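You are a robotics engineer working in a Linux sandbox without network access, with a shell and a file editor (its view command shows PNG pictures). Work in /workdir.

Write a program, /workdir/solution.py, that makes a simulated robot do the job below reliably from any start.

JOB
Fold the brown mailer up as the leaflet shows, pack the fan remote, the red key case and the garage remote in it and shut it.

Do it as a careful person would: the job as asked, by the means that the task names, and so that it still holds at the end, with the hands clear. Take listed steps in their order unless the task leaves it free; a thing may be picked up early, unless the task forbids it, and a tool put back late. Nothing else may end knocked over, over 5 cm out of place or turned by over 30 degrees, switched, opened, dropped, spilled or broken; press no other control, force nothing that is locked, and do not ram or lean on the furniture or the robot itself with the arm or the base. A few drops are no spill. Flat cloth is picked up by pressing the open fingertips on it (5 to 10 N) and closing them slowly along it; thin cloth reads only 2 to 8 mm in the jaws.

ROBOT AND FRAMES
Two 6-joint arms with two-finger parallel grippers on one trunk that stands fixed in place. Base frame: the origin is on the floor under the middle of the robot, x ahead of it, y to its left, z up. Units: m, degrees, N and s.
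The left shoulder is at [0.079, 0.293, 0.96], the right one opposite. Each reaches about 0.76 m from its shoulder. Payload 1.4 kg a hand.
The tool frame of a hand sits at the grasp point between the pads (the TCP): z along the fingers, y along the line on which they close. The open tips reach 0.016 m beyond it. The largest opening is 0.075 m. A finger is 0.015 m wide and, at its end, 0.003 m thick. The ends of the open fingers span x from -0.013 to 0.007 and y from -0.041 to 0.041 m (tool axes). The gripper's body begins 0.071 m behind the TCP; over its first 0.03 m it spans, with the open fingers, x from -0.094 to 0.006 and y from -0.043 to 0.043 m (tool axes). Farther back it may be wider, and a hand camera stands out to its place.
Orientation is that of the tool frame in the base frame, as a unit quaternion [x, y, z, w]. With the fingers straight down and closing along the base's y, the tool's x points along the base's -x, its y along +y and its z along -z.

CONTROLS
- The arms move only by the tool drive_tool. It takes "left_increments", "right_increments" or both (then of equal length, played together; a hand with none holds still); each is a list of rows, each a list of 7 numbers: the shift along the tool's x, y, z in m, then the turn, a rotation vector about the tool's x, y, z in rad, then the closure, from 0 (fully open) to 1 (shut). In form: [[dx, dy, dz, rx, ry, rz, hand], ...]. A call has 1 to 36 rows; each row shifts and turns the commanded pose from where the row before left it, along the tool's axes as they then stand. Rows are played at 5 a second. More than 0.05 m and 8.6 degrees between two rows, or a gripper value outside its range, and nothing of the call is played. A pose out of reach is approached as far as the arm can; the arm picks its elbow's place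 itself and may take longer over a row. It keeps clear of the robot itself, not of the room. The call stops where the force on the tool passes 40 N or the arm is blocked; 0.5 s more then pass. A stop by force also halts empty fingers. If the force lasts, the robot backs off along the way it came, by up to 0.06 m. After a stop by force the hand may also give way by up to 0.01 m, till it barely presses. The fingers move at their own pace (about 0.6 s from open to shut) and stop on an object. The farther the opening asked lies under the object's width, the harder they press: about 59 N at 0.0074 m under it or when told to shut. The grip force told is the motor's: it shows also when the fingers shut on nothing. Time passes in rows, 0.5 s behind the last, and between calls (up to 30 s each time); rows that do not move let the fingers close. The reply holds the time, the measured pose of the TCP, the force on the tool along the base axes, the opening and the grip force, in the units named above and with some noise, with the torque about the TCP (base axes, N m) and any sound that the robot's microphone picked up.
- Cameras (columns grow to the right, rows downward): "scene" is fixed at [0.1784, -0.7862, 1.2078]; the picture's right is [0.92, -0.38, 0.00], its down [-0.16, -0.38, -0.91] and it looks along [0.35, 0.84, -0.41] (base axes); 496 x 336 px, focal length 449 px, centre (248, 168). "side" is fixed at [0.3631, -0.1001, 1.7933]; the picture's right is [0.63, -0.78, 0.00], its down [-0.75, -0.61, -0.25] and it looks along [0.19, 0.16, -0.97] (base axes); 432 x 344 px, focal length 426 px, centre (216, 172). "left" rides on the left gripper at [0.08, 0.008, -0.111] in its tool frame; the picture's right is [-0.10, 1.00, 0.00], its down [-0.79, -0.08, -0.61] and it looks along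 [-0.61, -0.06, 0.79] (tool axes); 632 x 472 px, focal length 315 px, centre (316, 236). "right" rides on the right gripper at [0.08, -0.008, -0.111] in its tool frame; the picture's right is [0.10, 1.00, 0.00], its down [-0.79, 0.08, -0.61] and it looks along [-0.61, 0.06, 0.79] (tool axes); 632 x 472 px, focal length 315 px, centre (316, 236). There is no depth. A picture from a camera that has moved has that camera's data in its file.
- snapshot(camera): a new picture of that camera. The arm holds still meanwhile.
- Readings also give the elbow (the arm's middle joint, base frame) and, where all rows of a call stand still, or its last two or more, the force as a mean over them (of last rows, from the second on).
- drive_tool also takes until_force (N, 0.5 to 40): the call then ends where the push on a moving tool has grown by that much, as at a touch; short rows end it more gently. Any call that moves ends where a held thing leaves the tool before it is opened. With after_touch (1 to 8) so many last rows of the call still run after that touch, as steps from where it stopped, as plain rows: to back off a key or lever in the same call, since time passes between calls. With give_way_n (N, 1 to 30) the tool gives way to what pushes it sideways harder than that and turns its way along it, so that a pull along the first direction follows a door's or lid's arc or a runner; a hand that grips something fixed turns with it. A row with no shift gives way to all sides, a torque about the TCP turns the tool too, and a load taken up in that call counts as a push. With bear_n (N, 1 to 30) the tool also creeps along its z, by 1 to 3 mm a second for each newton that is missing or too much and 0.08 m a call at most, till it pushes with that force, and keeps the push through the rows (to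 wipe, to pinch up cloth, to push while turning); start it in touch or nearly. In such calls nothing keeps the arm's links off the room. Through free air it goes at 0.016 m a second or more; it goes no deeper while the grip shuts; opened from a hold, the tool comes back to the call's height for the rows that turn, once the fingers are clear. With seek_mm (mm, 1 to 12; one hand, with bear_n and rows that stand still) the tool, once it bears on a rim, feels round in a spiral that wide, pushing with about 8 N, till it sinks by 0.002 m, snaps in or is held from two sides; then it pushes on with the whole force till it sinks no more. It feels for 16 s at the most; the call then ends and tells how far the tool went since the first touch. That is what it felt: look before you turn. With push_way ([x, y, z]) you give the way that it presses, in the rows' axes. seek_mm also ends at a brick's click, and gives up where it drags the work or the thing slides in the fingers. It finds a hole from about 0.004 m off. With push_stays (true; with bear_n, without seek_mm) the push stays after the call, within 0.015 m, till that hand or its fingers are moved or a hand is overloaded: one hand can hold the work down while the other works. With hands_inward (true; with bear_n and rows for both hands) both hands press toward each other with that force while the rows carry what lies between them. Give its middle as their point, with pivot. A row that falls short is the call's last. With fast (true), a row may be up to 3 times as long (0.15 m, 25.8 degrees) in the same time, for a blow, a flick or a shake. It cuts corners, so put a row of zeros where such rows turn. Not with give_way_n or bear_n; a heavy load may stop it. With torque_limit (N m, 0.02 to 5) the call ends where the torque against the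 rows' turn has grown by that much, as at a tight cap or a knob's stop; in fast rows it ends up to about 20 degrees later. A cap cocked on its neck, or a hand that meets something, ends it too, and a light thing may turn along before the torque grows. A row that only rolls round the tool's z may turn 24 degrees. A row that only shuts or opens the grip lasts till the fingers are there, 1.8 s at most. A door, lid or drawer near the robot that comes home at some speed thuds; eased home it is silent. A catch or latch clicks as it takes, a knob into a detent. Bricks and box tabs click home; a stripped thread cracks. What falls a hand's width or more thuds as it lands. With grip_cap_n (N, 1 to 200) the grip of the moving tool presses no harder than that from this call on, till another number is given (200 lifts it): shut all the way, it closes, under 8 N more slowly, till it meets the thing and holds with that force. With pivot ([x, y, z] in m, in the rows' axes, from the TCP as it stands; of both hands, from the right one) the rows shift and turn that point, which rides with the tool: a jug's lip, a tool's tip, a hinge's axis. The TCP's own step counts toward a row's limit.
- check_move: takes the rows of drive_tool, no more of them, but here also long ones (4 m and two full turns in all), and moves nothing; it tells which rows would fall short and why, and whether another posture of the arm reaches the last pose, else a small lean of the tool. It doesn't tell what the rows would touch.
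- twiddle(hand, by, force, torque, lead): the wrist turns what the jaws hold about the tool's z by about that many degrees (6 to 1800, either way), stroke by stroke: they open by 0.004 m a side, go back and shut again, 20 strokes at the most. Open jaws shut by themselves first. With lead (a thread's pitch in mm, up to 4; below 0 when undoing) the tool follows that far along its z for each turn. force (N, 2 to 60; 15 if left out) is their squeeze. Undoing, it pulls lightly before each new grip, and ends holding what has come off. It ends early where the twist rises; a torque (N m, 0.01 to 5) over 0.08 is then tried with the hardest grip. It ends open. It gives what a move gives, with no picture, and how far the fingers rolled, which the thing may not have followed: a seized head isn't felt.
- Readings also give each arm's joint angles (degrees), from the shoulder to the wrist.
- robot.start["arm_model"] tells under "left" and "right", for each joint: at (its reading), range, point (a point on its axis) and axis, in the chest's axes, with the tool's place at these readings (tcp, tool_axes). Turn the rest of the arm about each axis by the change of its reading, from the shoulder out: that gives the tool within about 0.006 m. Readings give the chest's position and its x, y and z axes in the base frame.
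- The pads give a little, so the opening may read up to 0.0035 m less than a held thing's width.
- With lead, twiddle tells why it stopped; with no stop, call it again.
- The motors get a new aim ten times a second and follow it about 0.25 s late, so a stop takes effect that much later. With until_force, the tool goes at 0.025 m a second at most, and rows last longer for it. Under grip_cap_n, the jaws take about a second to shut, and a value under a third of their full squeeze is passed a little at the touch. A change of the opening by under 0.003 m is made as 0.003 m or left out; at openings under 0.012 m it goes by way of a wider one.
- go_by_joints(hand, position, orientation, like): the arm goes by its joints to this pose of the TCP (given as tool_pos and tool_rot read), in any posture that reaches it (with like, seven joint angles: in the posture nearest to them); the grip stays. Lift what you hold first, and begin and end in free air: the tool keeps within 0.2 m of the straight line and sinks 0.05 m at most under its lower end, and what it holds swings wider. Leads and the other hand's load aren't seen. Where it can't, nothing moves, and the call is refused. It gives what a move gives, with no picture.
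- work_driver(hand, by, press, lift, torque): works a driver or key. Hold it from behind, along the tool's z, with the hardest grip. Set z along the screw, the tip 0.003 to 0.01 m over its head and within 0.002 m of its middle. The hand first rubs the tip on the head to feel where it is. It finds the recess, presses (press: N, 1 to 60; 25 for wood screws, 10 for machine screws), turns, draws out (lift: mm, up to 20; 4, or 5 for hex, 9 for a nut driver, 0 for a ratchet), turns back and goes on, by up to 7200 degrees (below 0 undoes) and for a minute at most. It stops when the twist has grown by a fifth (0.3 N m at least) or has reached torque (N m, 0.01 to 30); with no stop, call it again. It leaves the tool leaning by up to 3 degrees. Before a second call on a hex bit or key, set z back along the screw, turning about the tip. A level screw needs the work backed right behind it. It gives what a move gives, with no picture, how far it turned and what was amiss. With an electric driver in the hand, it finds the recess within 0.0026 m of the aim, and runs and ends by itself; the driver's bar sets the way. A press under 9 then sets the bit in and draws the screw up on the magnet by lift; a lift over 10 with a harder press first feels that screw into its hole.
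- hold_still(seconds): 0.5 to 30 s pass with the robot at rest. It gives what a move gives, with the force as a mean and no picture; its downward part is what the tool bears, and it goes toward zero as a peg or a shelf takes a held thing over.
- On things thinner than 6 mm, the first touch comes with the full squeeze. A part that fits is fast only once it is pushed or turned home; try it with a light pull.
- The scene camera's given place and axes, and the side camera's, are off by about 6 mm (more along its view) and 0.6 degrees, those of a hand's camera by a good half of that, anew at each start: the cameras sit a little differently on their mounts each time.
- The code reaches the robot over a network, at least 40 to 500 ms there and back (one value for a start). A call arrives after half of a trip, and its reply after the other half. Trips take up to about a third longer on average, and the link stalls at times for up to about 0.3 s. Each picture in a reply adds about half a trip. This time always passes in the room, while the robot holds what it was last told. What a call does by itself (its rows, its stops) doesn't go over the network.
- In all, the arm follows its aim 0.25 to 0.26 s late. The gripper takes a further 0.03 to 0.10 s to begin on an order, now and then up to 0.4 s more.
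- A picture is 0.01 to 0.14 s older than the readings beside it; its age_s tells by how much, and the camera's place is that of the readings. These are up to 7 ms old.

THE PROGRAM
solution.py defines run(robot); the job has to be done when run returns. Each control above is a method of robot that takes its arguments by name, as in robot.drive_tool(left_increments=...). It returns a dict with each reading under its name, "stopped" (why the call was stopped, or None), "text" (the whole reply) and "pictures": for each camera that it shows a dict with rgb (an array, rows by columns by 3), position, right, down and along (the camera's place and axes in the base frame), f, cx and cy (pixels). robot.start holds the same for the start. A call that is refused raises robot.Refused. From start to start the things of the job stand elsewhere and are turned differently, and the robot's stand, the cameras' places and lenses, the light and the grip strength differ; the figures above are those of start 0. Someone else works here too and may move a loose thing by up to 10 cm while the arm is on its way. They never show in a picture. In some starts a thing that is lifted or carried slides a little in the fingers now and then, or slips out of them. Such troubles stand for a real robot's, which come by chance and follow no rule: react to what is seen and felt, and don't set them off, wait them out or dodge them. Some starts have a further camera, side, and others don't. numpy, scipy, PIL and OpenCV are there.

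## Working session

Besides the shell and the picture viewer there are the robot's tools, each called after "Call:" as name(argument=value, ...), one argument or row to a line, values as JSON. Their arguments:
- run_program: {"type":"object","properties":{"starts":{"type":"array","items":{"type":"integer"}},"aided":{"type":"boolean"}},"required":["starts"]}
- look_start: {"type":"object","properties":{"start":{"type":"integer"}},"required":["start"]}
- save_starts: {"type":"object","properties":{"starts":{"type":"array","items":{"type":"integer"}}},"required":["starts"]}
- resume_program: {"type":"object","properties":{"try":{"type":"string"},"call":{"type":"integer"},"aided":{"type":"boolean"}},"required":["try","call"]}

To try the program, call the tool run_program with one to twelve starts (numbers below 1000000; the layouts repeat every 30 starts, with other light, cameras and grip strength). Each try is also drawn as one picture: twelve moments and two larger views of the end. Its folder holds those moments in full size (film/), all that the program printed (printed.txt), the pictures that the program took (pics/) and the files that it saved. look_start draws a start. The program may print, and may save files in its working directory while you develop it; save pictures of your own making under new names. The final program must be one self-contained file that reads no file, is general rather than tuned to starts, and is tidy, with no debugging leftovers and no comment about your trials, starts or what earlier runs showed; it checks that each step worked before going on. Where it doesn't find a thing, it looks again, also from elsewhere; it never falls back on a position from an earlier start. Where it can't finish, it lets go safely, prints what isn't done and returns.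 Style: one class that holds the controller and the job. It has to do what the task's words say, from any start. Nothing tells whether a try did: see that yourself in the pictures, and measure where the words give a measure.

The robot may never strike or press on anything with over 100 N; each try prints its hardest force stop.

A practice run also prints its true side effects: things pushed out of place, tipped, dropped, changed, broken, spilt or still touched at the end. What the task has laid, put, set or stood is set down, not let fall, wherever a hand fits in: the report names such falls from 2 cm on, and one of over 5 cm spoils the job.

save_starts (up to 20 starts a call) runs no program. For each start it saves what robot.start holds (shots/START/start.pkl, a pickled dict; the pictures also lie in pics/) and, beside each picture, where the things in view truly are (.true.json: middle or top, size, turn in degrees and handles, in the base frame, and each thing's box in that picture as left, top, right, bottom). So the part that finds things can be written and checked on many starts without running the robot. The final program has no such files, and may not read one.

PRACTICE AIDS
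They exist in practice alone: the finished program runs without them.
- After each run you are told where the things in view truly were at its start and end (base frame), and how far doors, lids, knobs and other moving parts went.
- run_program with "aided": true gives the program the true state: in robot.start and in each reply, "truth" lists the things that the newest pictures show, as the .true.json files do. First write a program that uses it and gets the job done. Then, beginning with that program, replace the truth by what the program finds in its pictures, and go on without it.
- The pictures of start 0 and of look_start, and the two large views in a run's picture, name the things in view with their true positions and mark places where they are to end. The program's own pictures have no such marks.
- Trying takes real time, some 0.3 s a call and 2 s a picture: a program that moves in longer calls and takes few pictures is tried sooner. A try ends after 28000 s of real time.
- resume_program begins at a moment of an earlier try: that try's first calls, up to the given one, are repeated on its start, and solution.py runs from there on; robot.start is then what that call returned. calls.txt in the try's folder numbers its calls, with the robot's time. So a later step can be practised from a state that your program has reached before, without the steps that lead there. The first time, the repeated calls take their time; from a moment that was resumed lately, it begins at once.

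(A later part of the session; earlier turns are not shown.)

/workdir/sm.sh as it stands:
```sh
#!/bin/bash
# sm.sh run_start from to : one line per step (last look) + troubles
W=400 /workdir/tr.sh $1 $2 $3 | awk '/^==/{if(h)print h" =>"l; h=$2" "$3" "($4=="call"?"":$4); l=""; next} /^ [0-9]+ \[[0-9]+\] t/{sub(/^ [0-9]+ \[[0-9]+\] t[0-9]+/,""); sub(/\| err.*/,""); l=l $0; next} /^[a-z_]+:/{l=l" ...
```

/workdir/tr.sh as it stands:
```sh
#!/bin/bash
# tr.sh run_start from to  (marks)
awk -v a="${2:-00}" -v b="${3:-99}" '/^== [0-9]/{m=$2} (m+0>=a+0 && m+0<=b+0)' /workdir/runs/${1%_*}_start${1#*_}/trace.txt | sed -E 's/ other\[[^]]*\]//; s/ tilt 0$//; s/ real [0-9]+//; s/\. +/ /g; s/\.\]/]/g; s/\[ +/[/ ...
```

```bash
cd /workdir && ./tr.sh 097_3 23 26; ./tr.sh 097_2 21 24; cat rig.py
```

```text
== 23 crease_wing 1 call 624
crease_wing: the fingers missed the wing
 648 [245] t1154 q404 [412 -19] -0 LT82(+8) LI98(-8) *LW0 RT79(+11) RI100(-10) | err [0.3 0.2] -0.4
== 24 crease_wing 1 call 649
crease_wing: the fingers missed the wing
 671 [253] t1191 q408 [412 -17] -0 LT82(+8) LI98(-8) *LW1 RT78(+12) RI101(-11) | err [0.1 -0.2] -0.1
== 25 crease_wing 1 call 672
crease_wing: the fingers missed the wing
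 695 [261] t1230 q398 [410 -20] -0 LT82(+8) LI98(-8) *LW1 RT77(+13) RI103(-13) | err [-0.4 0.3] -0.4
== 26 crease_wing 1 call 696
 713 [269] l tip[52 101 127] e[-1 -1 2] r[-1 0 -0] F[1 1 0] w2.2 g29: LT82 LI98 LW14 RT76 RI104 d[-2 -4] 0
 715 [270] l tip[44 96 127] e[-2 -2 2] r[-0 -0 -1] F[2 1 1] w2.2 g29: LT82 LI98 LW37 RT76 RI104 d[-2 -4] 0
 717 [271] l tip[39 88 127] e[-1 -4 2] r[-0 0 -1] F[-1 1 2] w2.2 g28: LT82 LI98 LW61 RT76 RI104 d[-2 -5] -1
 719 [272] l tip[37 78 126] e[-1 -5 1] r[-0 -0 -1] F[-5 4 4] w2.2 g28: LT82 LI98 LW86 RT76 RI104 d[-2 -5] -1
 721 [273] l tip[37 71 126] e[-1 -6 2] r[-0 0 -1] F[-4 1 4] w2.2 g29: LT82 LI98 LW102 RT76 RI104 d[-2 -5] -1
 723 [274] bent l tip[37 71 127] e[-1 -6 2] r[-0 0 -1] F[-3 2 3] w2.2 g28: LT82 LI98 LW102 RT76 RI104 d[-2 -5] -1
 727 [275] l tip[52 93 123] e[-3 -4 -3] r[-0 1 -1] F[4 2 -0] w60.3 g0: LT82 LI98 LW69 RT76 RI104 d[-1 -5] -1
 729 [276] l tip[48 78 123] e[2 -1 -4] r[-0 -0 -0] F[-1 1 -1] w44.0 g0: LT82 LI98 LW88 RT76 RI104 d[-2 -5] -1
 731 [277] l tip[51 64 125] e[5 1 -2] r[0 -0 0] F[-4 2 1] w32.2 g0: LT82 LI98 LW113 RT76 RI104 d[-1 -5] -1
 733 [278] l tip[60 56 125] e[8 5 -2] r[0 -1 1] F[-5 3 1] w21.1 g0: LID-4 LT82 LI98 LW138 RT76 RI104 d[-1 -6] -1
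 735 [279] wing 21.1: LID-4 LT82 LI98 LW138 RT76 RI104 d[-1 -6] -1
 744 [280] t1312 q420 [410 -26] -2 LT82(+8) LI98(-8) *LW82 RT75(+15) RI104(-14) | err [0.4 0.3] -0.5
== end call 745
== 21 crease_wing 1 call 578
 591 [223] l tip[55 103 122] e[-0 0 -3] r[0 -0 -1] F[4 -1 -1] w2.3 g26: LT83 LI97 LW14 RI94 d[-0 0] 1
 593 [224] l tip[46 100 122] e[-1 1 -3] r[0 1 -1] F[3 -0 0] w2.3 g26: LT83 LI97 LW37 RI94 d[-0 0] 1
 595 [225] l tip[40 93 122] e[-2 1 -4] r[0 1 -1] F[-1 3 1] w2.3 g26: LT83 LI97 LW61 RI94 d[-1 1] 1
 597 [226] l tip[37 84 122] e[-3 1 -4] r[0 1 -1] F[-2 4 2] w2.3 g26: LT83 LI97 LW85 RI94 d[-1 1] 1
 599 [227] l tip[37 77 122] e[-3 -0 -3] r[0 1 -1] F[-2 5 1] w2.3 g26: LT83 LI97 LW101 RI94 d[-1 1] 1
 601 [228] bent l tip[37 77 122] e[-3 -0 -3] r[0 1 -1] F[-2 3 0] w2.3 g26: LT83 LI97 LW101 RI94 d[-1 1] 1
 605 [229] l tip[51 95 126] e[-4 -1 -0] r[-0 1 -0] F[4 2 -1] w59.9 g0: LT83 LI97 LW74 RI94 d[-0 0] 1
 607 [230] l tip[48 80 126] e[1 1 -1] r[0 -0 0] F[4 2 -1] w43.9 g0: LT83 LI97 LW96 RI94 d[-0 0] 1
 609 [231] l tip[50 65 127] e[3 2 1] r[0 -0 0] F[-6 3 2] w32.2 g1: LT83 LI97 LW122 RI94 d[-0 0] 1
 611 [232] l tip[59 55 128] e[7 3 2] r[0 -1 1] F[-1 2 -0] w17.8 g0: LT83 LW156 RI94 d[-0 0] 1
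 613 [233] wing 17.8: LT83 LW155 RI94 d[-0 0] 1
 622 [234] t993 q518 [399 -15] 5 LT83(+7) LI97(-7) *LW92 RT85(+5) | err [-0.1 -0.2] -0.1
== 22 crease_wing -1 call 623
 638 [242] r tip[55 -101 125] e[-1 1 -0] r[0 -0 0] F[1 0 1] w2.3 g25: LT82 LI98 RT85 RI95 RW15 d[-2 2] -1
 640 [243] r tip[48 -97 125] e[-1 2 -1] r[0 0 0] F[3 -2 1] w2.3 g25: LT82 LI98 RT85 RI95 RW38 d[-2 2] -1
 642 [244] r tip[42 -90 126] e[-1 2 -0] r[0 0 0] F[0 -2 2] w2.3 g25: LT82 LI98 RT85 RI95 RW62 d[-2 2] -1
 644 [245] r tip[39 -81 126] e[-1 2 -0] r[-0 0 0] F[-2 -2 3] w2.3 g26: LT82 LI98 RT85 RI95 RW85 d[-2 2] -1
 646 [246] r tip[40 -74 126] e[-1 3 -0] r[0 0 1] F[-4 -5 1] w2.3 g25: LT82 LI98 RT85 RI95 RW101 d[-2 2] -1
 648 [247] bent r tip[41 -74 126] e[-1 3 0] r[0 0 1] F[-3 -3 2] w2.3 g25: LT82 LI98 RT85 RI95 RW101 d[-2 2] -1
 652 [248] r tip[51 -92 127] e[-4 4 0] r[1 1 0] F[3 -1 -0] w60.5 g0: LT82 LI98 RT85 RI95 RW74 d[-1 3] 0
 654 [249] r tip[46 -78 124] e[-1 0 -2] r[-0 0 0] F[-3 -0 0] w45.4 g0: LT82 LI98 RT85 RI95 RW92 d[-1 3] 0
 656 [250] r tip[48 -64 125] e[2 -1 -2] r[-0 -1 -0] F[5 -4 -1] w30.6 g0: LT82 LI98 RT85 RI95 RW120 d[-1 3] 0
 658 [251] r tip[58 -57 125] e[7 -5 -1] r[-1 -1 -1] F[-5 -2 1] w18.4 g0: LT82 LI98 RT85 RI95 RW145 d[1 5] 0
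 660 [252] wing 18.4: LT82 LI98 RT85 RI95 RW145 d[1 5] 0
 669 [253] t1065 q527 [401 -12] 5 LT80(+10) LI99(-9) LW92 RT85(+5) *RW85 | err [-0.4 0.4] -0.1
== 23 crease_flap call 670
 WARN 680 UNREACH -3 ('right', array([16., 41., 44., 88., 50., -79]))
crease_flap: the fingers missed the flap
 WARN 686 STOOD -4 left
 WARN 688 STOOD -2 left
 693 [261] t1098 q516 [398 -10] 4 *TF-1 LT78(+12) LI101(-11) LW91 RT85(+5) RW85 | err [-0.7 0.5] -0.4
== 24 crease_flap call 694
crease_flap: the fingers missed the flap
 WARN 710 STOOD -5 left
 WARN 712 STOOD -3 left
 717 [269] t1131 q503 [394 -9] 2 *TF-0 LT77(+13) LI102(-12) LW91 RT85(+5) RW85 | err [-0.5 0.2] 0.1
"development harness v3: the real perception runs; truth (aided) is only printed"
import pickle,json,glob,os,sys,time,traceback
from bench import NAMES,short,showang,spheres,hand_points,panel_gap,Fake
from job import *
np.set_printoptions(precision=1,suppress=True,linewidth=170)
class Link:
    def __init__(s,robot,n=0):
        s.r=robot;s.n=n;s.start=robot.start;s.Refused=getattr(robot,'Refused',RuntimeError);s.log=[];s.truth={t['name']:t for t in robot.start.get('truth') or []};s.tag='';s.t=0;s.fresh={}
    def __getattr__(s,k):
        f=getattr(s.r,k)
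        def g(**a):
            s.n+=1;r=f(**a);s.t=r.get('t',s.t)
            if k=='snapshot':
                tr={t['name']:t for t in r.get('truth') or []};s.truth.update(tr);s.fresh.update(tr);c=a['camera']
                s.log.append(dict(tag=s.tag,cam=c,pic={k:v for k,v in r['pictures'][c].items() if k!='rgb'},truth=r.get('truth'),call=s.n))
            elif k=='drive_tool': s.fresh={}
            if r.get('stopped'): print('  STOP',s.n,r['stopped'][:130])
            for l in r.get('text','').split('\n'):
                if 'sound' in l or 'heard' in l or 'out of reach' in l: print('  !',s.n,l[:170])
            return r
        return g
class Rig:
    hush=False;peeks=1;until=None;dry=False;gauge=None;worst={};quiet=()
    def true_of(s,name):
        t=s.robot.truth.get('brown mailer' if name=='mailer' else name)
        return t and frame(rz(t['yaw']+90),[1000*t['centre'][0],1000*t['centre'][1],TABLE])
    def tell(s,text,name=None):
        if text.split()[0] in s.quiet: return
        if name and not s.dry and s.true_of(name) is not None:
            if s.gauge is None: s.gauge=s.box@inverse(s.true_of('mailer'))
            T=s.gauge@s.true_of(name);P=s.box if name=='mailer' else s.things[name];a=heading_of(inverse(T)@P)
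            text+=f' | err {P[:2,3]-T[:2,3]} {(a+90)%180-90:.1f}'
        print(f'  {s.robot.n}',text)
    def view(s,camera,picture=None):
        if s.dry: return None
        v=super().view(camera,picture)
        if picture is None: s.robot.log[-1]['pose']=v.pose
        return v
    def look(s,*guesses):
        if s.dry:
            if guesses: s.angles.update(guesses[0])
            return 999
        before=dict(box=s.box,angles=dict(s.angles),locked=set(s.locked),guesses=guesses);first=len(s.robot.log);q=super().look(*guesses)
        s.robot.log[-1]['look']=dict(before,first=first,after=(s.box,dict(s.angles)),gauge=s.gauge)
        a={NAMES[k[13:]]:t['now'] for k,t in s.robot.fresh.items() if 'now' in t and k[13:] in NAMES};named={k for g in guesses for k in g}
        txt=' '.join(f"{'*'*(k in named)}{short(k)}{a[k]:.0f}"+(f'({s.angles[k]-a[k]:+.0f})' if abs(s.angles[k]-a[k])>3 else '') for k in PANELS if k in a and (k in named or abs(s.angles[k]-a[k])>5 or (abs(a[k])>3 and k not in s.locked)))
        txt+=''.join(f' ~{short(k)}{s.angles[k]:.0f}' for k in PANELS if k in named and k not in a)
        if not s.hush or offset_between(before['box'],s.box)[0]>3.5: s.tell('?'*s.hush+f'[{first}] t{s.robot.t:.0f} q{q:.0f} {s.box[:2,3].round()} {heading_of(s.box):.0f} {txt if a else showang(s.angles)}','mailer')
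        return q
    def peek(s,text,look=True):
        if s.dry or not look or not s.peeks: return s.tell('. '+text)
        first=len(s.robot.log)
        for c in (s.fixed[-s.peeks:] if isinstance(s.peeks,int) else s.peeks): s.robot.snapshot(camera=c)
        a={NAMES[k[13:]]:t['now'] for k,t in s.robot.fresh.items() if 'now' in t and k[13:] in NAMES};T=s.true_of('mailer')
        d='' if T is None or s.gauge is None else f"d{(inverse(s.box)@s.gauge@T)[:2,3].round()} {heading_of(inverse(s.box)@s.gauge@T):.0f} tilt {s.robot.truth['brown mailer']['tilt']}"
        s.tell(f". [{first}] {text}: {showang({k:v for k,v in a.items() if abs(v-s.angles[k])>4 and k not in s.always})} {' '.join(f'{short(k)}{a[k]:.1f}' for k in s.always if k in a)} {d}")
    fine=0;always=();fines={}
    def move(s,paths,step=25.0,swing=6.5,**kw):
        if not s.fine or len(paths)>1 or (s.fine<0 and not any(isinstance(p,list) and len(p)>8 for p in paths.values())): return super().move(paths,step,swing,**kw)
        (h,aims),=paths.items();aims=aims if isinstance(aims,list) else [aims];same=all(a is aims[0] for a in aims);n=len(aims) if same else 1 if len(aims)<6 else abs(s.fine)
        for i in range(0,len(aims),n):
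            super().move({h:aims[i:i+n]},step,swing,**kw);s.peek(s.hands(h))
    def hands(s,h):
        R=s.box[:3,:3].T;e=lambda h:(R@(apply(s.true_pose(h),TIP)-apply(s.aim[h].pose,TIP))).round()
        return f"{HAND[h][0]} tip{s.where(h,TIP).round()} e{e(h)} r{np.degrees(R@rotvec(s.true_pose(h)[:3,:3]@s.aim[h].pose[:3,:3].T)).round()} F{(R@s.reading[HAND[h]+'_force']).round()} w{s.read_width(h):.1f} g{s.reading[HAND[h]+'_grasp_force']:.0f} other{e(-h)}".replace('. ',' ').replace('.]',']').replace('  ',' ')
    def confirm(s):
        s.hush=True
        try: super().confirm()
        finally: s.hush=False
    def take_step(s,*step):
        s.mark(f"{sum(s.tries.values()):02d}",step);s.fine=s.fines.get(step[0],0);super().take_step(*step)
        if s.until and s.until(s,step): raise SystemExit
    def latch(s,*a):
        super().latch(*a);s.clicks+=bool(s.dry)
    def check_packed(s,name):
        s.packed.append(name) if s.dry else super().check_packed(name)
    def locate(s,name):
        if not s.dry: super().locate(name)
    def find(s,name,views,pose,*a):
        return (pose,99) if s.dry else super().find(name,views,pose,*a)
    def views_of(s,p): return [] if s.dry else super().views_of(p)
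    def mark(s,tag,step=''):
        print('==',tag,*step,'call',s.robot.n,'t',s.robot.t,f'real {time.time()-s.began:.0f}');s.robot.tag=tag
        if not s.dry: pickle.dump(dict({k:v for k,v in s.__dict__.items() if k not in('robot','began','quiet','until','peeks','fine','fines','always')},reading={k:v for k,v in s.reading.items() if k!='pictures'},calls=s.robot.n),open(f'mark_{tag}.pkl','wb'))
    def low(s,key,v,what):
        if key not in s.worst or v<s.worst[key][0]: s.worst={**s.worst,key:(v,what)}
    def note_miss(s,h,q,miss,lean):
        if lean: s.low('STOOD',-lean,HAND[h])
        if miss>2: s.low('UNREACH',-miss,(HAND[h],np.degrees(q).round()))
        lim=s.chain[h]['range'];m=np.degrees(np.minimum(q-lim[:,0],lim[:,1]-q))
        if m.min()<-1: s.low('LIMIT',m.min(),(HAND[h],int(m.argmin())))
    def note_step(s,goals):
        s.goals={**getattr(s,'goals',s.joints),**goals}
        S={h:spheres(s,h,s.goals[h],s.aim[h].width) for h in SIDES};(p,r,n),(p2,r2,n2)=S[1],S[-1]
        D=np.linalg.norm(p[:,None]-p2,axis=2)-r[:,None]-r2;i,j=np.unravel_index(D.argmin(),D.shape)
        if D.min()<12: s.low('HANDS',D.min(),(n[i],n2[j]))
        for h,(p,r,n) in S.items():
            d=np.linalg.norm(np.maximum(np.abs(p-[-40,0,827.5])-[200,433,27.5],0),axis=1)-r
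            if d.min()<12: s.low('PLATFORM',d.min(),(HAND[h],n[d.argmin()]))
            if s.dry:
                P,N=hand_points(h,s.aim[h].width);P=apply(inverse(s.box)@s.aim[h].pose,P);z=np.where([k[0]=='f' for k in N],99,P[:,2])
                if z.min()<10: s.low('TABLE',z.min(),(HAND[h],N[z.argmin()]))
                if s.dry=='touch':
                    for k,d in panel_gap(P,s.angles).items():
                        if d.min()<3: s.low(f'touch {HAND[h][0]} '+('floor' if k=='floor' else short(k)),d.min(),N[d.argmin()])
    def drive(s,rows,**kw):
        if s.worst: print('  WARN',s.robot.n+1,'; '.join(f'{k} {v[0]:.0f} {v[1]}' for k,v in s.worst.items()));s.worst={}
        return super().drive(rows,**kw)
    def save(s):
        if not s.dry: pickle.dump(s.robot.log,open('log.pkl','wb'))
def make(Job,robot,resume=None,dry=False):
    B=type('B',(Rig,Job),{})
    if resume:
        run,tag=resume;st=pickle.load(open(glob.glob(f'/workdir/runs/{run}*/mark_{tag}.pkl')[0],'rb'));b=B.__new__(B);n=st.pop('calls');b.__dict__.update(st);b.robot=Link(robot,n)
        if dry: robot.T={h:b.command[h].copy() for h in SIDES}
    else: b=B(Link(robot))
    b.dry=dry;b.began=time.time()
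    if dry: b.settle=lambda *a,**k:None;b.true_pose=lambda h,j=None:b.aim[h].pose;b.read_width=lambda h:{'pick':41,'carry':41,'set_down':41,'hold_wall':10,'brace':2.5,'retreat':24,'pinch_up':58,'latch':13,'squeeze':13}.get(sys._getframe(1).f_code.co_name,2.5)
    return b
def trial(robot,job,resume=None,**settings):
    "runs job(d) with all prints going to trace.txt"
    out=sys.stdout;sys.stdout=open('trace.txt','w',buffering=1);d=make(Job,robot,resume);d.quiet=('sight',);d.__dict__.update(settings);end='ok'
    try: job(d)
    except SystemExit: end='until'
    except Exception as e: traceback.print_exc(limit=-1 if isinstance(e,RuntimeError) else -5,file=sys.stdout);end=repr(e)
    finally: d.mark('end');d.save();sys.stdout=out
    print(end,' '.join(f"{k[0]}{''.join(str(a)[:3] for a in k[1:])}:{v}" for k,v in d.tries.items() if v>1),'| last',list(d.tries)[-1:])
def whole(d):
    d.survey();d.site=d.choose_site();d.tell('box','mailer')
    for n in THINGS: d.tell(n,n)
    d.work()
```

```bash
cd /workdir && ls runs/097_start3 | head; grep -n "== 23" -A3 runs/097_start3/trace.txt | cut -c1-200; tail -5 runs/097_start3/calls.txt | cut -c1-300
```

```text
calls.txt
film
film.png
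log.pkl
mark_01.pkl
mark_02.pkl
mark_03.pkl
mark_04.pkl
mark_05.pkl
mark_06.pkl
101:== 23 crease_wing 1 call 624 t 1120.3 real 1296
102-crease_wing: the fingers missed the wing
103-  648 [245] t1154 q404 [412. -19.] -0 LT82(+8) LI98(-8) *LW0 RT79(+11) RI100(-10) | err [0.3 0.2] -0.4
104-== 24 crease_wing 1 call 649 t 1160.0 real 1336
741 1311.8 s snapshot
742 1312.3 s snapshot
743 1312.7 s snapshot
744 1313.1 s snapshot
745 1317.5 s drive_tool
```

```bash
cd /workdir && for s in 22 5 12; do echo "#### $s"; W=190 ./sm.sh 097_$s ; done
```

```text
#### 22
01 put_aside fan => q519 [380 -87] 52 
02 drag  => q572 [376 -27] 10 
03 drag  => q623 [398 -19] -2 
04 drag  => q623 [402 -15] -2 
05 lift_back  => q505 [403 -14] -2 ~BW11 
06 lift_back  => q526 [401 -12] -2 RBE4 ~BW22 
07 raise_back  => q580 [404 -10] -1 RBE4 ~BW61 
08 lift_front  => q555 [407 -9] 1 *FW13 RBE4 
09 lift_front  => q547 [408 -9] 1 *FW28 RBE4 
10 raise_front  => q619 [409 -10] 2 *FW60 RBE4 
11 fold_ears 1 => q627 [409 -10] 2 FW48 *LFE99 *LBE86 RBE4 
12 fold_ears -1 => q745 [409 -10] 2 FW49 LFE99 LBE86 *RFE91 *RBE94 
13 lift_side -1 => q740 [409 -11] 2 FW49 LFE99 LBE86 RFE91 RBE94 *RI15 
14 lift_side 1 => q746 [409 -9] 2 FW49 LFE98 LBE86 *LI15 RFE91 RBE94 RI15 
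15 raise_side -1 => q714 [409 -9] 2 FW49 LFE98 LBE86 LI15 RFE91 RBE94 *RO54 *RI20 
16 raise_side 1 => q651 [409 -9] 2 FW49 LFE99 LBE86 *LO53 *LI21 RFE91 RBE94 RO54 RI20 
17 roll_side -1 => q448 [408 -7] 3 *FW90 *BW91 LFE99 LBE88 LO47 LI21 RI20  CLICK q607 [409 -4] 3 *FW90 LFE99(-6) LBE87 LO47 LI21 *RFE90 *RO90 *RT82(+6) *RI98(-8) ~BW91 ~RBE90 
18 roll_side 1 => CLICK q533 [409 -4] 3 *FW90 *LFE90 *LBE90 *LO90(+7) *LT80(-65) *LI99(-16) RT79(+11) RI100(-10) ~BW90 
19 pack red => q498 [410 -5] 4 LT80(+10) LI99(-9) RT79(+11) RI100(-10) 
20 pack fan => q490 [411 -3] 3 LT80(+10) LI99(-9) RT79(+11) RI100(-10) 
21 pack garage => ! the garage remote is not where it was q482 [411 -3] 3 LT80(+10) LI99(-9) RT79(+11) RI100(-10) 
22 pack garage => ! the garage remote is not where it was q482 [411 -3] 3 LT80(+10) LI99(-9) RT79(+11) RI100(-10) 
23 pack garage => ! the garage remote is not where it was q488 [411 -3] 3 LT80(+10) LI99(-9) RT79(+11) RI100(-10) 
24 pack garage => ! the garage remote is not where it was q488 [411 -3] 3 LT80(+10) LI99(-9) RT79(+11) RI100(-10) 
#### 5
01 put_aside garage => q573 [390 -84] -22 
02 drag  => q602 [402 -21] -0 
03 lift_back  => q518 [402 -20] -0 ~BW13 
04 lift_back  => q535 [400 -18] -1 ~BW23 
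05 raise_back  => q525 [400 -17] -1 ~BW60 
06 lift_front  => q503 [403 -18] -1 *FW13 
07 lift_front  => q513 [400 -18] -1 *FW28 
08 raise_front  => q552 [401 -18] -1 *FW60 
09 fold_ears 1 => q592 [401 -19] -1 FW48 *LFE100 *LBE89 
10 fold_ears -1 => q689 [401 -18] -1 FW48 LFE100 LBE89 *RFE91 *RBE92 
11 lift_side -1 => q678 [401 -19] -1 FW48 LFE99 LBE89 RFE91 RBE92 *RI15 
12 lift_side 1 => q688 [401 -17] -1 FW48 LFE99 LBE89 *LI17 RFE90 RBE92 RI16 
13 raise_side -1 => q639 [400 -17] -1 FW48 LFE99 LBE89 LI17 RFE91 RBE92 *RO53 *RI21 
14 raise_side 1 => q594 [400 -17] -1 FW49 LFE100 LBE89 *LO53 *LI21 RFE91 RBE92 RO53 RI21 
15 roll_side -1 => q416 [398 -16] -0 *FW89 *BW85 LFE100(-5) LBE88 LO52 LI21 RI21  ! the front and back walls do not stand uprigh q628 [397 -16] -1 *FW60 LFE100 LBE88 LO50 LI21 *RFE91 *RBE92 
16 roll_side -1 => q383 [398 -16] -0 *FW60 *BW92 LFE100 LBE88 LO50 LI21 RI21(+3)  ! the front and back walls do not stand uprigh q633 [397 -16] -0 *FW60 LFE99 LBE88 LO50 LI21 *RFE91 *RBE92 *
17 roll_side -1 => q283 [399 -16] 1 *FW60 *BW91 LFE99(+4) LBE85 LO18(+40) LI21 RT1(-5) RI21(+6)  ! the front and back walls do not stand uprigh q669 [397 -16] 0 *FW60 LFE98 LBE85 LO30 LI21 *
18 raise_side 1 => q645 [397 -16] 0 FW58 LFE100 LBE89 *LO55 *LI21(-3) RFE91 RBE92 RO52 RT1(-8) RI21(+6) 
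19 roll_side -1 => q398 [396 -16] 1 *FW86 *BW92 LFE100(-5) LBE88 LO50 LI21 RT1(-7) RI21(+7)  q661 [363 19] -18 *FW58 LFE93(+5) LO50 LI20 *RFE90 *RBE92 *RO52 *RT1 *RI28(-4) ~BW58 
#### 12
01 put_aside fan => ! the fingers missed the fan remote q609 [441 -61] -88 
02 drag  => q625 [399 -16] -59 
03 drag  => q649 [393 -11] -17 
04 drag  => q654 [392 -11] 1 
05 drag  => q644 [400 -16] -1 
06 lift_back  => q636 [399 -15] -2 ~BW0 
07 lift_back  => q501 [401 -15] -1 RBE4 ~BW12 
08 lift_back  => q546 [397 -13] -1 RBE4 ~BW24 
09 raise_back  => q574 [400 -10] 0 RBE3 ~BW61 
10 lift_front  => q517 [401 -11] 0 *FW13 RBE3 
11 lift_front  => q502 [400 -11] -0 *FW28 RBE3 
12 raise_front  => q543 [400 -11] -0 *FW60 RBE3 
13 fold_ears 1 => q558 [400 -11] -0 FW48 *LFE102 *LBE91 RBE3 
14 fold_ears -1 => q687 [400 -11] -0 FW48 LFE102 LBE91 *RFE98 *RBE94 
15 lift_side -1 => q685 [401 -12] -1 FW48 LFE102 LBE91 RFE97 RBE94 *RI0 
16 lift_side -1 => q684 [401 -14] -1 FW48 LFE101 LBE91 RFE97 RBE94 *RI0 
17 lift_side -1 => q669 [401 -15] -1 FW48 LFE101 LBE91 RFE97 RBE94 *RI16 
18 lift_side 1 => q671 [401 -15] -1 FW48 LFE101 LBE91 *LI0 RFE97 RBE94 RI16 
19 lift_side 1 => q663 [403 -14] 0 FW48 LFE101 LBE91 *LI0 RFE97 RBE94 RI16 
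20 lift_side 1 => q665 [404 -12] 1 FW48 LFE101 LBE91 *LI0 RFE97 RBE94 RI16 
21 lift_side 1 => q669 [405 -13] 1 FW48 LFE101 LBE91 *LI0 RFE97 RBE94 RI16 
22 lift_side 1 => q667 [406 -10] 2 FW48 LFE101 LBE91 *LI0 RFE97 RBE93 RI16 
23 lift_side 1 => q667 [405 -8] 2 FW48 LFE101 LBE91 *LI0 RFE97 RBE93 RI16 
24 lift_side 1 => q665 [407 -6] 3 FW48 LFE101 LBE91 *LI0 RFE97 RBE93 RI16 
```

```bash
cd /workdir && cat prep.py
```

```text
from see import *

WORKPLACE = frame(position=(390, 0, TABLE))
# Where the left hand goes to look, in the workplace's frame: x, y, z, heading, tilt, lean. The right hand mirrors it.
OVERVIEW = (-131, 122, 186, -26, 37, 0)
VIEWPOINTS = [OVERVIEW, (-70, 230, 170, -45, 10, 0), (-110, 160, 190, -30, 45, 35), (-110, 110, 130, 30, 25, -35),
              (-110, 230, 75, 30, -15, -35), (30, 160, 75, -30, -15, 0), (-40, 180, 75, -115, -15, 35),
              (110, 110, 75, -115, 25, 0), (-40, 160, 75, -90, 45, -35), (-40, 230, 75, -90, 45, 35),
              (110, 230, 75, -60, 45, 35)]
LOOKOUTS = [(-50, 250, 190, 0, 0, 0), (20, 170, 190, 35, 0, 0), (-20, 380, 170, -30, 10, 0)]
# How far an arm may be off: its joints' zeros, its camera's place and axes, its foot's place and lean.
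ARM_SPREAD = np.array([2.3] * 6 + [3.0] * 3 + [0.35] * 3 + [15.0] * 3 + [1.0] * 2)
PACKING_TILTS = (30, 22, 37)
ALL_TILTS = (30, 20, 40, 10, 50, 58, 0, -10)
SLANTS = ((0, 0), (0, 10), (0, -10), (12, 10), (-12, -10), (12, -10), (-12, 10))


def footprint(pose, outlines):
    """The cells of the table's grid that these outlines cover."""
    cells = np.zeros(GRID.shape[:2], np.uint8)
    for outline in outlines:
        corners = apply(pose, np.c_[outline, np.zeros(len(outline))])
        cv2.fillPoly(cells, [np.rint((corners - GRID[0, 0])[:, 1::-1] / CELL).astype(np.int32)], 1)
    return cells > 0


def oblong(x0, x1, y0, y1):
    return [(x0, y0), (x1, y0), (x1, y1), (x0, y1)]


def clearance(cells):
    return CELL * cv2.distanceTransform(cells.astype(np.uint8), cv2.DIST_L2, 5)


class Prep(Eyes):
    # ---- getting to know the arms and the table -------------------------------------------------

    def go_to_look(self, x, y, z, heading, tilt, lean):
        with suppress(RuntimeError):
            self.travel({side: aim_in(WORKPLACE, (x, side * y, z), rz(side * heading) @ rx(side * lean) @ facing(0, tilt), OPEN, point=TIP)
                         for side in SIDES})

    def sight(self, view, radius):
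        """Where a camera truly is, from how it sees the flat blank, and the covariance of that; None if it does not."""
        images, flat = [colours(view, 'mailer')], panel_poses(self.box, {})
        start = inverse(search(BLANK, [view], images, flat, self.box[:3, 3], radius, range(-8, 9, 2), 9)[0]) @ view.pose
        spread = [10, 10, 15, 1, 1, 1] if view.joints is None else [30, 30, 30, 5, 5, 5]
        x, covariance, found = fit(BLANK, [view], images, lambda x: [inverse(start @ nudge(x)) @ flat], spread,
                                   (28, 20, 14, 9, 6, 5, 5))
        self.tell(f'sight {found:.0f} {x}')
        return (start @ nudge(x), covariance) if found > 45 else None

    def fit_arm(self, side, sightings):
        """Set an arm's errors so that they explain where its camera was."""
        foot = frame(position=self.chain[side]['points'][0])
        noise = np.diag([1.2] * 3 + [0.25] * 3) ** 2
        weights = [np.linalg.inv(np.linalg.cholesky(2 * covariance + noise)) for _, _, covariance in sightings]

        def misses(x):
            errors = x * ARM_SPREAD
            self.offset[side], self.lens[HAND[side]] = np.radians(errors[:6]), nudge(errors[6:12])
            self.mount[side] = foot @ nudge(np.r_[errors[12:], 0]) @ inverse(foot)
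            gaps = [inverse(pose) @ self.true_pose(side, joints) @ self.holder[side] @ self.lens[HAND[side]]
                    for joints, pose, _ in sightings]
            return np.concatenate([x] + [weight @ np.r_[gap[:3, 3], np.degrees(rotvec(gap[:3, :3]))]
                                         for weight, gap in zip(weights, gaps)])

        result = misses(least_squares(misses, np.zeros(len(ARM_SPREAD)), loss='soft_l1', f_scale=2.0).x)
        self.aim[side] = self.aim[side]._replace(pose=self.true_pose(side, self.joints[side]))
        return np.sqrt(np.mean(result[len(ARM_SPREAD):] ** 2))

    def calibrate(self):
        """Find the blank, then correct all cameras and both arms on it. Returns the pictures, or None if it failed."""
        self.go_to_look(*VIEWPOINTS[0])
        views = [self.view(camera) for camera in self.fixed]
        self.box = self.find('mailer', views[-1:], frame(position=(430, 0, TABLE)), 280)[0]
        for camera, view in zip(self.fixed, views):
            sighting = self.sight(view, 45)
            if sighting is None:
                return None
            self.lens[camera] = self.lens[camera] @ inverse(view.pose) @ sighting[0]
        sightings, misfit, views = {side: [] for side in SIDES}, {}, []
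        for index, viewpoint in enumerate(VIEWPOINTS):
            if index:
                self.go_to_look(*viewpoint)
            for side in SIDES:
                view = self.view(HAND[side])
                sighting = self.sight(view, 54 if len(sightings[side]) < 3 else 27)
                if sighting is not None:
                    views.append(view._replace(pose=sighting[0]))
                    sightings[side].append((view.joints, *sighting))
                    misfit[side] = self.fit_arm(side, sightings[side])
        self.tell(f'misfit {misfit}')
        return views if all(len(sightings[side]) >= 7 and misfit[side] < 1.6 for side in SIDES) else None

    def survey(self):
        """Calibrate, map the table and find the things."""
        for camera, picture in self.robot.start['pictures'].items():
            self.balance(camera, picture['rgb'])
        for _ in range(3):
            earlier = self.calibrate()
            self.go_to_look(*LOOKOUTS[0])
            views = [self.view(camera) for camera in self.lens]
            if earlier and offset_between(self.box, self.find('mailer', views, self.box, 120)[0])[0] < 3:
                break
        else:
            raise RuntimeError('the mailer could not be made out')
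        earlier += [self.view(camera, self.robot.start['pictures'][camera]) for camera in self.fixed]
        tints = [pixels(colours(view, 'mailer'), project(view, apply(inverse(view.pose), GRID))) for view in views + earlier]
        bare = np.any([(tint[..., 1] > 0.6) & (tint[..., 2] > -0.5) for tint in tints], 0)
        bare = cv2.morphologyEx(bare.astype(np.uint8), cv2.MORPH_OPEN, np.ones((4, 4)))
        _, parts, sizes, _ = cv2.connectedComponentsWithStats(bare)
        self.bare = (bare > 0) & (sizes[parts, cv2.CC_STAT_AREA] > 600)
        self.table = cv2.fillConvexPoly(np.zeros_like(bare), cv2.convexHull(cv2.findNonZero(self.bare.astype(np.uint8))), 1) > 0
        self.open_table = clearance(clearance(clearance(~(self.bare | self.covered(self.box, []))) < 35) >= 35) > 10
        for name in THINGS:
            self.seek(name, views + earlier[-len(self.fixed):])
        self.bare |= self.table & (clearance(~self.covered(self.box, THINGS)) < 16)
        self.open_table &= self.bare

    def seek(self, name, views=()):
        """Search the whole table for a thing, from one lookout after another."""
        views = list(views)
        for index, lookout in enumerate(LOOKOUTS):
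            if index or not views:
                self.go_to_look(*lookout)
                views += [self.view(camera) for camera in self.lens]
            pose, found = self.find(name, views, frame(position=(480, 0, TABLE)), 500)
            self.tell(f'seek {name} {pose[:2, 3]} {found:.0f}')
            if found > (13 - 3.5 * index) * len(views):
                self.things[name] = pose
                return
        raise RuntimeError(f'the {name} was not found')

    def covered(self, box, names):
        """The cells under the mailer, were it at `box`, and under these things."""
        cells = np.zeros(GRID.shape[:2], bool)
        for pose, (_, _, _, outline) in zip(panel_poses(box, self.angles), PANELS.values()):
            cells |= footprint(pose, [outline])
        for name in names:
            length, width = THINGS[name]
            cells |= footprint(self.things[name], [oblong(-length / 2, length / 2, -width / 2, width / 2)])
        return cells

    # ---- moving the things ----------------------------------------------------------------------

    def mailer_rim(self):
        return placed(panel_poses(self.box, self.angles), BLANK.panel, BLANK.points)

    def grips(self, name, tilts, slants=((0, 0),)):
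        """The ways to take a thing that are within reach, the plainest first: (hand, thing's pose, hand's axes on it)."""
        pose, obstacle = self.things[name], self.mailer_rim()
        near = LEFT if pose[1, 3] > self.box[1, 3] else RIGHT
        for skew, lean in slants:
            for side in (near, -near):
                ends = sorted((pose, pose @ frame(rz(180))), key=lambda end: abs(heading_of(end) + 25 * side))
                for end in ends:
                    for tilt in tilts:
                        hand = rz(skew) @ rx(lean) @ facing(0, tilt)
                        if self.within_reach(side, self.way_to(end, hand), obstacle):
                            yield side, end, hand

    @staticmethod
    def way_to(pose, hand, width=68.0):
        """The aims by which a hand comes to a thing at this pose."""
        grip = aim_in(pose, (0, 0, 5 + 14 * abs(hand[2, 1])), hand, width)
        return [raised(backed(grip, 30), 35), backed(grip, 30), grip]

    def locate(self, name):
        """Look for a thing where it was last, and then everywhere."""
        last = frame(self.things[name][:3, :3], (*self.things[name][:2, 3], TABLE))
        pose, found = self.find(name, self.views_of(last[:3, 3]), last, 120)
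        if found < 22:
            return self.seek(name)
        self.things[name] = pose
        self.tell(f'locate {name} {pose[:2, 3]} {found:.0f}', name)

    def pick(self, name, side, pose, hand):
        """Go to a thing, look whether it still lies there, and lift it a little."""
        way = self.way_to(pose, hand)
        self.travel({side: [raised(way[0], 45), way[0]]}, grip_cap_n=200)
        self.things[name], found = self.find(name, self.views_of(pose[:3, 3]), pose, 120)
        distance, angle = offset_between(pose, self.things[name])
        angle = (angle + 90) % 180 - 90
        self.tell(f'hover {name} {found:.0f} {distance:.1f} {angle:.1f}', name)
        if found < 22 or distance > 12 or abs(angle) > 12:
            raise RuntimeError(f'the {name} is not where it was')
        way = self.way_to(frame(pose[:3, :3] @ rz(angle), self.things[name][:3, 3]), hand)
        self.move({side: way[1:]}, step=12)
        self.settle(side)
        self.move({side: [way[2]._replace(width=0)] * 6}, grip_cap_n=25)
        if abs(self.read_width(side) - THINGS[name][1]) > 6:
            raise RuntimeError(f'the fingers missed the {name}')
        self.taken_from[side] = self.aim[side]
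        self.carry(side, [raised(self.aim[side], 26)], 12)

    def carry(self, side, aims, step=25.0):
        """Move what a hand holds, as long as it holds it."""
        for aim in aims:
            self.move({side: aim}, step)
            if self.read_width(side) < 30:
                self.taken_from.pop(side)
                raise RuntimeError('a thing slipped out of the fingers')

    def set_down(self, side, aim):
        """Lower what the hand holds to the aim, let go and back off."""
        self.carry(side, [raised(aim, 18)], 12)
        self.settle(side)
        opened = aim._replace(width=self.read_width(side) + 7)
        self.move({side: [aim, aim._replace(force=-3 * UP)]}, step=5)
        self.move({side: [opened] * 3})
        self.taken_from.pop(side)
        self.move({side: [backed(opened, 25), raised(backed(opened, 40), 70)]}, step=10)

    def spots(self, name, side, blocked):
        """Free places for a thing that suit this hand, the handiest first."""
        foot = self.chain[side]['points'][0]
        others = self.covered(self.box, [other for other in self.things if other != name])
        room = clearance((clearance(self.bare) > 8) & ~blocked & (clearance(~others) > 15))
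        places = GRID[::2, ::2][room[::2, ::2] > 28]
        costs = np.abs(np.linalg.norm((places - foot)[:, :2], axis=1) - 420) + 0.4 * np.linalg.norm(places - self.things[name][:3, 3], axis=1)
        for place in places[np.argsort(costs)]:
            outward = np.degrees(np.arctan2(*(place - foot)[1::-1]))
            for swing in (0, 30, -30):
                pose = frame(rz(outward + swing), place)
                if on_map(room, apply(pose, [(-26, 0, 0), (26, 0, 0)])).min() > 28:
                    yield pose
                    break

    def put_aside(self, name):
        """Move a thing to a free place, if possible one from which it can be packed."""
        blocked = self.room_needed() < 14
        for side, pose, hand in islice(self.grips(name, ALL_TILTS, SLANTS), 6):
            spots = [spot for spot in islice(self.spots(name, side, blocked), 0, 240, 6) if self.within_reach(side, self.way_to(spot, hand))]
            if spots:
                break
        else:
            raise RuntimeError(f'there is no way to move the {name}')
        spot = next((spot for spot in spots if self.within_reach(side, self.way_to(spot, facing(0, PACKING_TILTS[0])))), spots[0])
        self.tell(f'aside {name} {HAND[side]} {pose[:2, 3]} {heading_of(pose):.0f} -> {spot[:2, 3]} {heading_of(spot):.0f}')
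        self.pick(name, side, pose, hand)
        aim = self.way_to(spot, hand, 0)[2]
        self.carry(side, [raised(aim, 26)])
        self.set_down(side, aim)
        self.things[name] = spot

    def park(self):
        """Bring both hands up and out of the way."""
        with suppress(RuntimeError):
            self.travel({side: [raised(self.aim[side], max(0, 130 - self.where(side)[2])),
                                aim_in(WORKPLACE, (-60, side * 230, 170), facing(-45 * side, 10), OPEN)] for side in SIDES}, grip_cap_n=200)

    def retreat(self):
        """After a mishap: put back what a hand carries, let go of the card and back off."""
        for side in SIDES:
            self.take_over(side)
            with suppress(RuntimeError):
                if side in self.taken_from:
                    here, back = self.aim[side]._replace(width=0), self.taken_from[side]
                    height = max(26, here.pose[2, 3] - back.pose[2, 3], 85 * (np.abs(self.where(side)[:2]).max() < 130))
                    self.carry(side, [raised(here, back.pose[2, 3] + height - here.pose[2, 3]), raised(back, height)])
                    self.set_down(side, back)
            with suppress(RuntimeError):
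                opened = self.aim[side]._replace(width=min(OPEN, self.read_width(side) + 16))
                self.move({side: [opened] * 3 + [backed(opened, 35 * (self.where(side)[2] < 100))]}, step=12)

    # ---- bringing the blank to where the hands can fold it --------------------------------------

    def choose_site(self):
        """Square in front of the robot: the floor on the table, the lid clear of what stands behind it.

        The front wall's edge lies well on the table or well beyond it, so that a finger can get at it.
        """
        strip, x = np.abs(GRID[0, :, 1] + 15) < 70, GRID[:, 0, 0]
        edge = x[self.table[:, strip].all(1).argmax()]
        far = x[((self.bare[:, strip].mean(1) < 0.7) & (x > 600)).argmax()]
        best = min(range(386, 428, 2), key=lambda middle: abs(middle - 406) + 9 * max(0, edge + 62 - middle)
                   + 3 * max(0, middle + 293 - far) + 2 * max(0, 24 - abs(middle - 129 - edge)))
        self.tell(f'edge {edge} far {far} best {best}')
        return frame(position=(best, -15, TABLE))

    def room_needed(self):
        """Each cell's distance from where the mailer will pass on the way to its site and the fingers will work."""
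        angle = heading_of(self.box)
        way = [frame(rz(angle), position) for position in np.linspace(self.box[:3, 3], self.site[:3, 3], 12)]
        way += [self.site @ frame(rz(turned)) for turned in np.linspace(angle, 0, 25)]
        fingers = [oblong(-55, 35, -280, 280), oblong(70, 175, -230, 0), oblong(-175, 0, -140, 0)]
        if ('outer', LEFT) in self.locked:
            fingers = [oblong(-120, 110, -150, 150)]
        return clearance(~np.any([footprint(self.site, fingers)] + [self.covered(box, []) for box in way], 0))

    def in_the_way(self):
        room = self.room_needed()
        return [name for name, (length, width) in THINGS.items() if name not in self.packed
                and room[footprint(self.things[name], [oblong(-length / 2, length / 2, -width / 2, width / 2)])].min(initial=99) < 9]

    def drag(self):
        """Press two fingertips on the blank, slide it to its site and turn it as far as one stroke goes."""
        turned = np.clip(-1.2 * heading_of(self.box), -50, 50)
        middle = apply(self.box, (25, 0, 0))
        stops = [self.box, frame(self.box[:3, :3], self.site[:3, 3])]
        stops += [stops[1] @ frame(rz(angle)) for angle in np.linspace(0, turned, 2 + int(abs(turned) / 10))[1:]]
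        paths = {}
        for side in SIDES:
            spot = apply(inverse(self.box), middle + rz(-turned / 2) @ (0, side * 125, 2))
            if self.angles['back'] > 8:
                spot = np.array([10, side * 135, 2])
            points = [apply(stop, spot) for stop in stops]

            def aim(point, force=(0, 0, 0)):
                reach = point - self.chain[side]['points'][0]
                tilt = np.interp(np.linalg.norm(reach[:2]), [400, 620], [15, 42])
                return aim_in(np.eye(4), point, facing(np.degrees(np.arctan2(reach[1], reach[0])), tilt), 0, force)

            paths[side] = [raised(aim(points[0]), 90), raised(aim(points[0]), 20), aim(points[0]), aim(points[0], -7 * UP)]
                force = 4.5 * (b - a) / max(4, np.linalg.norm(b - a)) - 7 * UP
                paths[side] += [aim(a + 0.1 * (b - a), force), aim(b, force)]
            paths[side] += [paths[side][-1], aim(points[-1]), raised(aim(points[-1]), 50)]
        self.travel({side: path[:2] for side, path in paths.items()}, grip_cap_n=200)
        self.confirm()
        self.move({side: path[2:] for side, path in paths.items()}, step=9)
        self.box = stops[1] @ frame(rz(0.6 * turned))
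```

```bash
cd /workdir && ./tr.sh 097_22 21 24; grep -n garage runs/097_start22/trace.txt | head -3; ./tr.sh 097_12 01 01; ./tr.sh 097_12 15 24 | grep -v '^ [0-9]* \[' ; ./tr.sh 097_5 15 19 | cut -c1-170
```

```text
== 21 pack garage remote call 557
 561 hover garage remote 16 1.5 4.9 | err [-1.8 3.6] 5.4
pack: the garage remote is not where it was
 569 [218] t849 q482 [411 -3] 3 LT80(+10) LI99(-9) RT79(+11) RI100(-10) | err [0.3 -0.1] -0.0
 572 inbox garage remote 6913 ############...............########## | err [-1.8 3.6] 5.4
 575 locate garage remote [361.7 353.1] 44 | err [-1 2.9] 0.9
== 22 pack garage remote call 575
 579 hover garage remote 11 0.2 2.4 | err [-1.1 2.9] 3.3
pack: the garage remote is not where it was
 587 [228] t868 q482 [411 -3] 3 LT80(+10) LI99(-9) RT79(+11) RI100(-10) | err [0.4 -0.1] -0.0
 590 inbox garage remote 7082 #############..............########## | err [-1.1 2.9] 3.3
 593 locate garage remote [361.9 353.1] 43 | err [-0.8 2.8] 1.7
== 23 pack garage remote call 593
 597 hover garage remote 15 1.5 4.5 | err [-2.2 3.3] 6.2
pack: the garage remote is not where it was
 605 [238] t887 q488 [411 -3] 3 LT80(+10) LI99(-9) RT79(+11) RI100(-10) | err [0.4 -0.1] -0.0
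 608 inbox garage remote 6991 ############...............########## | err [-2.2 3.3] 6.2
 611 locate garage remote [361.7 353.1] 44 | err [-1 2.9] 1.4
== 24 pack garage remote call 611
 615 hover garage remote 9 0.2 2.5 | err [-1.1 2.7] 3.9
pack: the garage remote is not where it was
 623 [248] t906 q488 [411 -3] 3 LT80(+10) LI99(-9) RT79(+11) RI100(-10) | err [0.4 -0.2] 0.0
 626 inbox garage remote 6957 ############...............########## | err [-1.1 2.7] 3.9
 629 locate garage remote [361.9 353 ] 43 | err [-0.8 2.7] 0.4
== end call 629
4:  40 seek garage remote [362.2 353.2] 94
9:  40 garage remote | err [-0.5  2.9] 0.5
90:== 21 pack garage remote call 557 t 836.8 real 1008
== 01 put_aside fan remote call 50
 50 aside fan remote left [341.9 191.4] 57 -> [490 280] -33
 55 hover fan remote 85 0.8 -0.6 | err [-0.5 1.3] -0.5
put_aside: the fingers missed the fan remote
 68 [40] t94 q609 [441 -61] -88 | err [-0.1 -0 ] 0.0
 73 locate fan remote [278.3 196.4] 91 | err [2.1 4.7] -0.2
== 15 lift_side -1 call 355
== 16 lift_side -1 call 379
== 17 lift_side -1 call 404
== 18 lift_side 1 call 428
== 19 lift_side 1 call 451
== 20 lift_side 1 call 474
== 21 lift_side 1 call 499
== 22 lift_side 1 call 524
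== 23 lift_side 1 call 549
== 24 lift_side 1 call 574
== end call 599
== 15 roll_side -1 call 364
 WARN 365 STOOD -4 right
 WARN 370 STOOD -3 right
 375 [157] grips 2.4 2.5: d[1 3] 1
 384 [158] t625 q416 [398 -16] -0 *FW89 *BW85 LFE100(-5) LBE88 LO52 LI21 RI21 | err [-0.8 0.5] 1.0
roll_side: the front and back walls do not stand upright
 393 [162] t640 q628 [397 -16] -1 *FW60 LFE100 LBE88 LO50 LI21 *RFE91 *RBE92 *RO52 *RT1(-4) *RI21 ~BW60 | err [-1.2 1 ] 0.5
== 16 roll_side -1 call 394
 407 [170] grips 2.2 2.5: d[1 0] -1
 416 [171] t674 q383 [398 -16] -0 *FW60 *BW92 LFE100 LBE88 LO50 LI21 RI21(+3) | err [-0.6 -0.2] 0.1
roll_side: the front and back walls do not stand upright
 425 [175] t690 q633 [397 -16] -0 *FW60 LFE99 LBE88 LO50 LI21 *RFE91 *RBE92 *RO52 *RT1(-6) *RI21(+4) ~BW60 | err [-1.3 0.3] 0.0
== 17 roll_side -1 call 426
 440 [183] grips 2.2 2.6: d[2 1] -0
 449 [184] t725 q283 [399 -16] 1 *FW60 *BW91 LFE99(+4) LBE85 LO18(+40) LI21 RT1(-5) RI21(+6) | err [-0.2 0.2] -0.0
roll_side: the front and back walls do not stand upright
 458 [188] t740 q669 [397 -16] 0 *FW60 LFE98 LBE85 LO30 LI21 *RFE91 *RBE92 *RO52 *RT1(-8) *RI21(+6) ~BW60 | err [-0.9 0.1] 0.7
== 18 raise_side 1 call 459
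 474 [196] side: LFE109 LBE108 LO100 LT8 LI31 RT1 d[1 -0] -1
 482 [197] t787 q645 [397 -16] 0 FW58 LFE100 LBE89 *LO55 *LI21(-3) RFE91 RBE92 RO52 RT1(-8) RI21(+6) | err [-1.7 0.2] 0.7
== 19 roll_side -1 call 483
 497 [205] grips 2.2 2.5: d[1 -0] -1
 506 [206] t820 q398 [396 -16] 1 *FW86 *BW92 LFE100(-5) LBE88 LO50 LI21 RT1(-7) RI21(+7) | err [-0.4 0.8] 0.1
 513 [210] squeezed r tip[14 -132 6] e[-18 -39 -17] r[-5 4 -4] F[-2 -8 2] w0.0 g34: LFE104 LBE109 RO37 RT14 RI56 d[-5 62] -9
 521 [211] t854 q661 [363 19] -18 *FW58 LFE93(+5) LO50 LI20 *RFE90 *RBE92 *RO52 *RT1 *RI28(-4) ~BW58 | err [-1.1 0.8] 0.3
== end call 522
```

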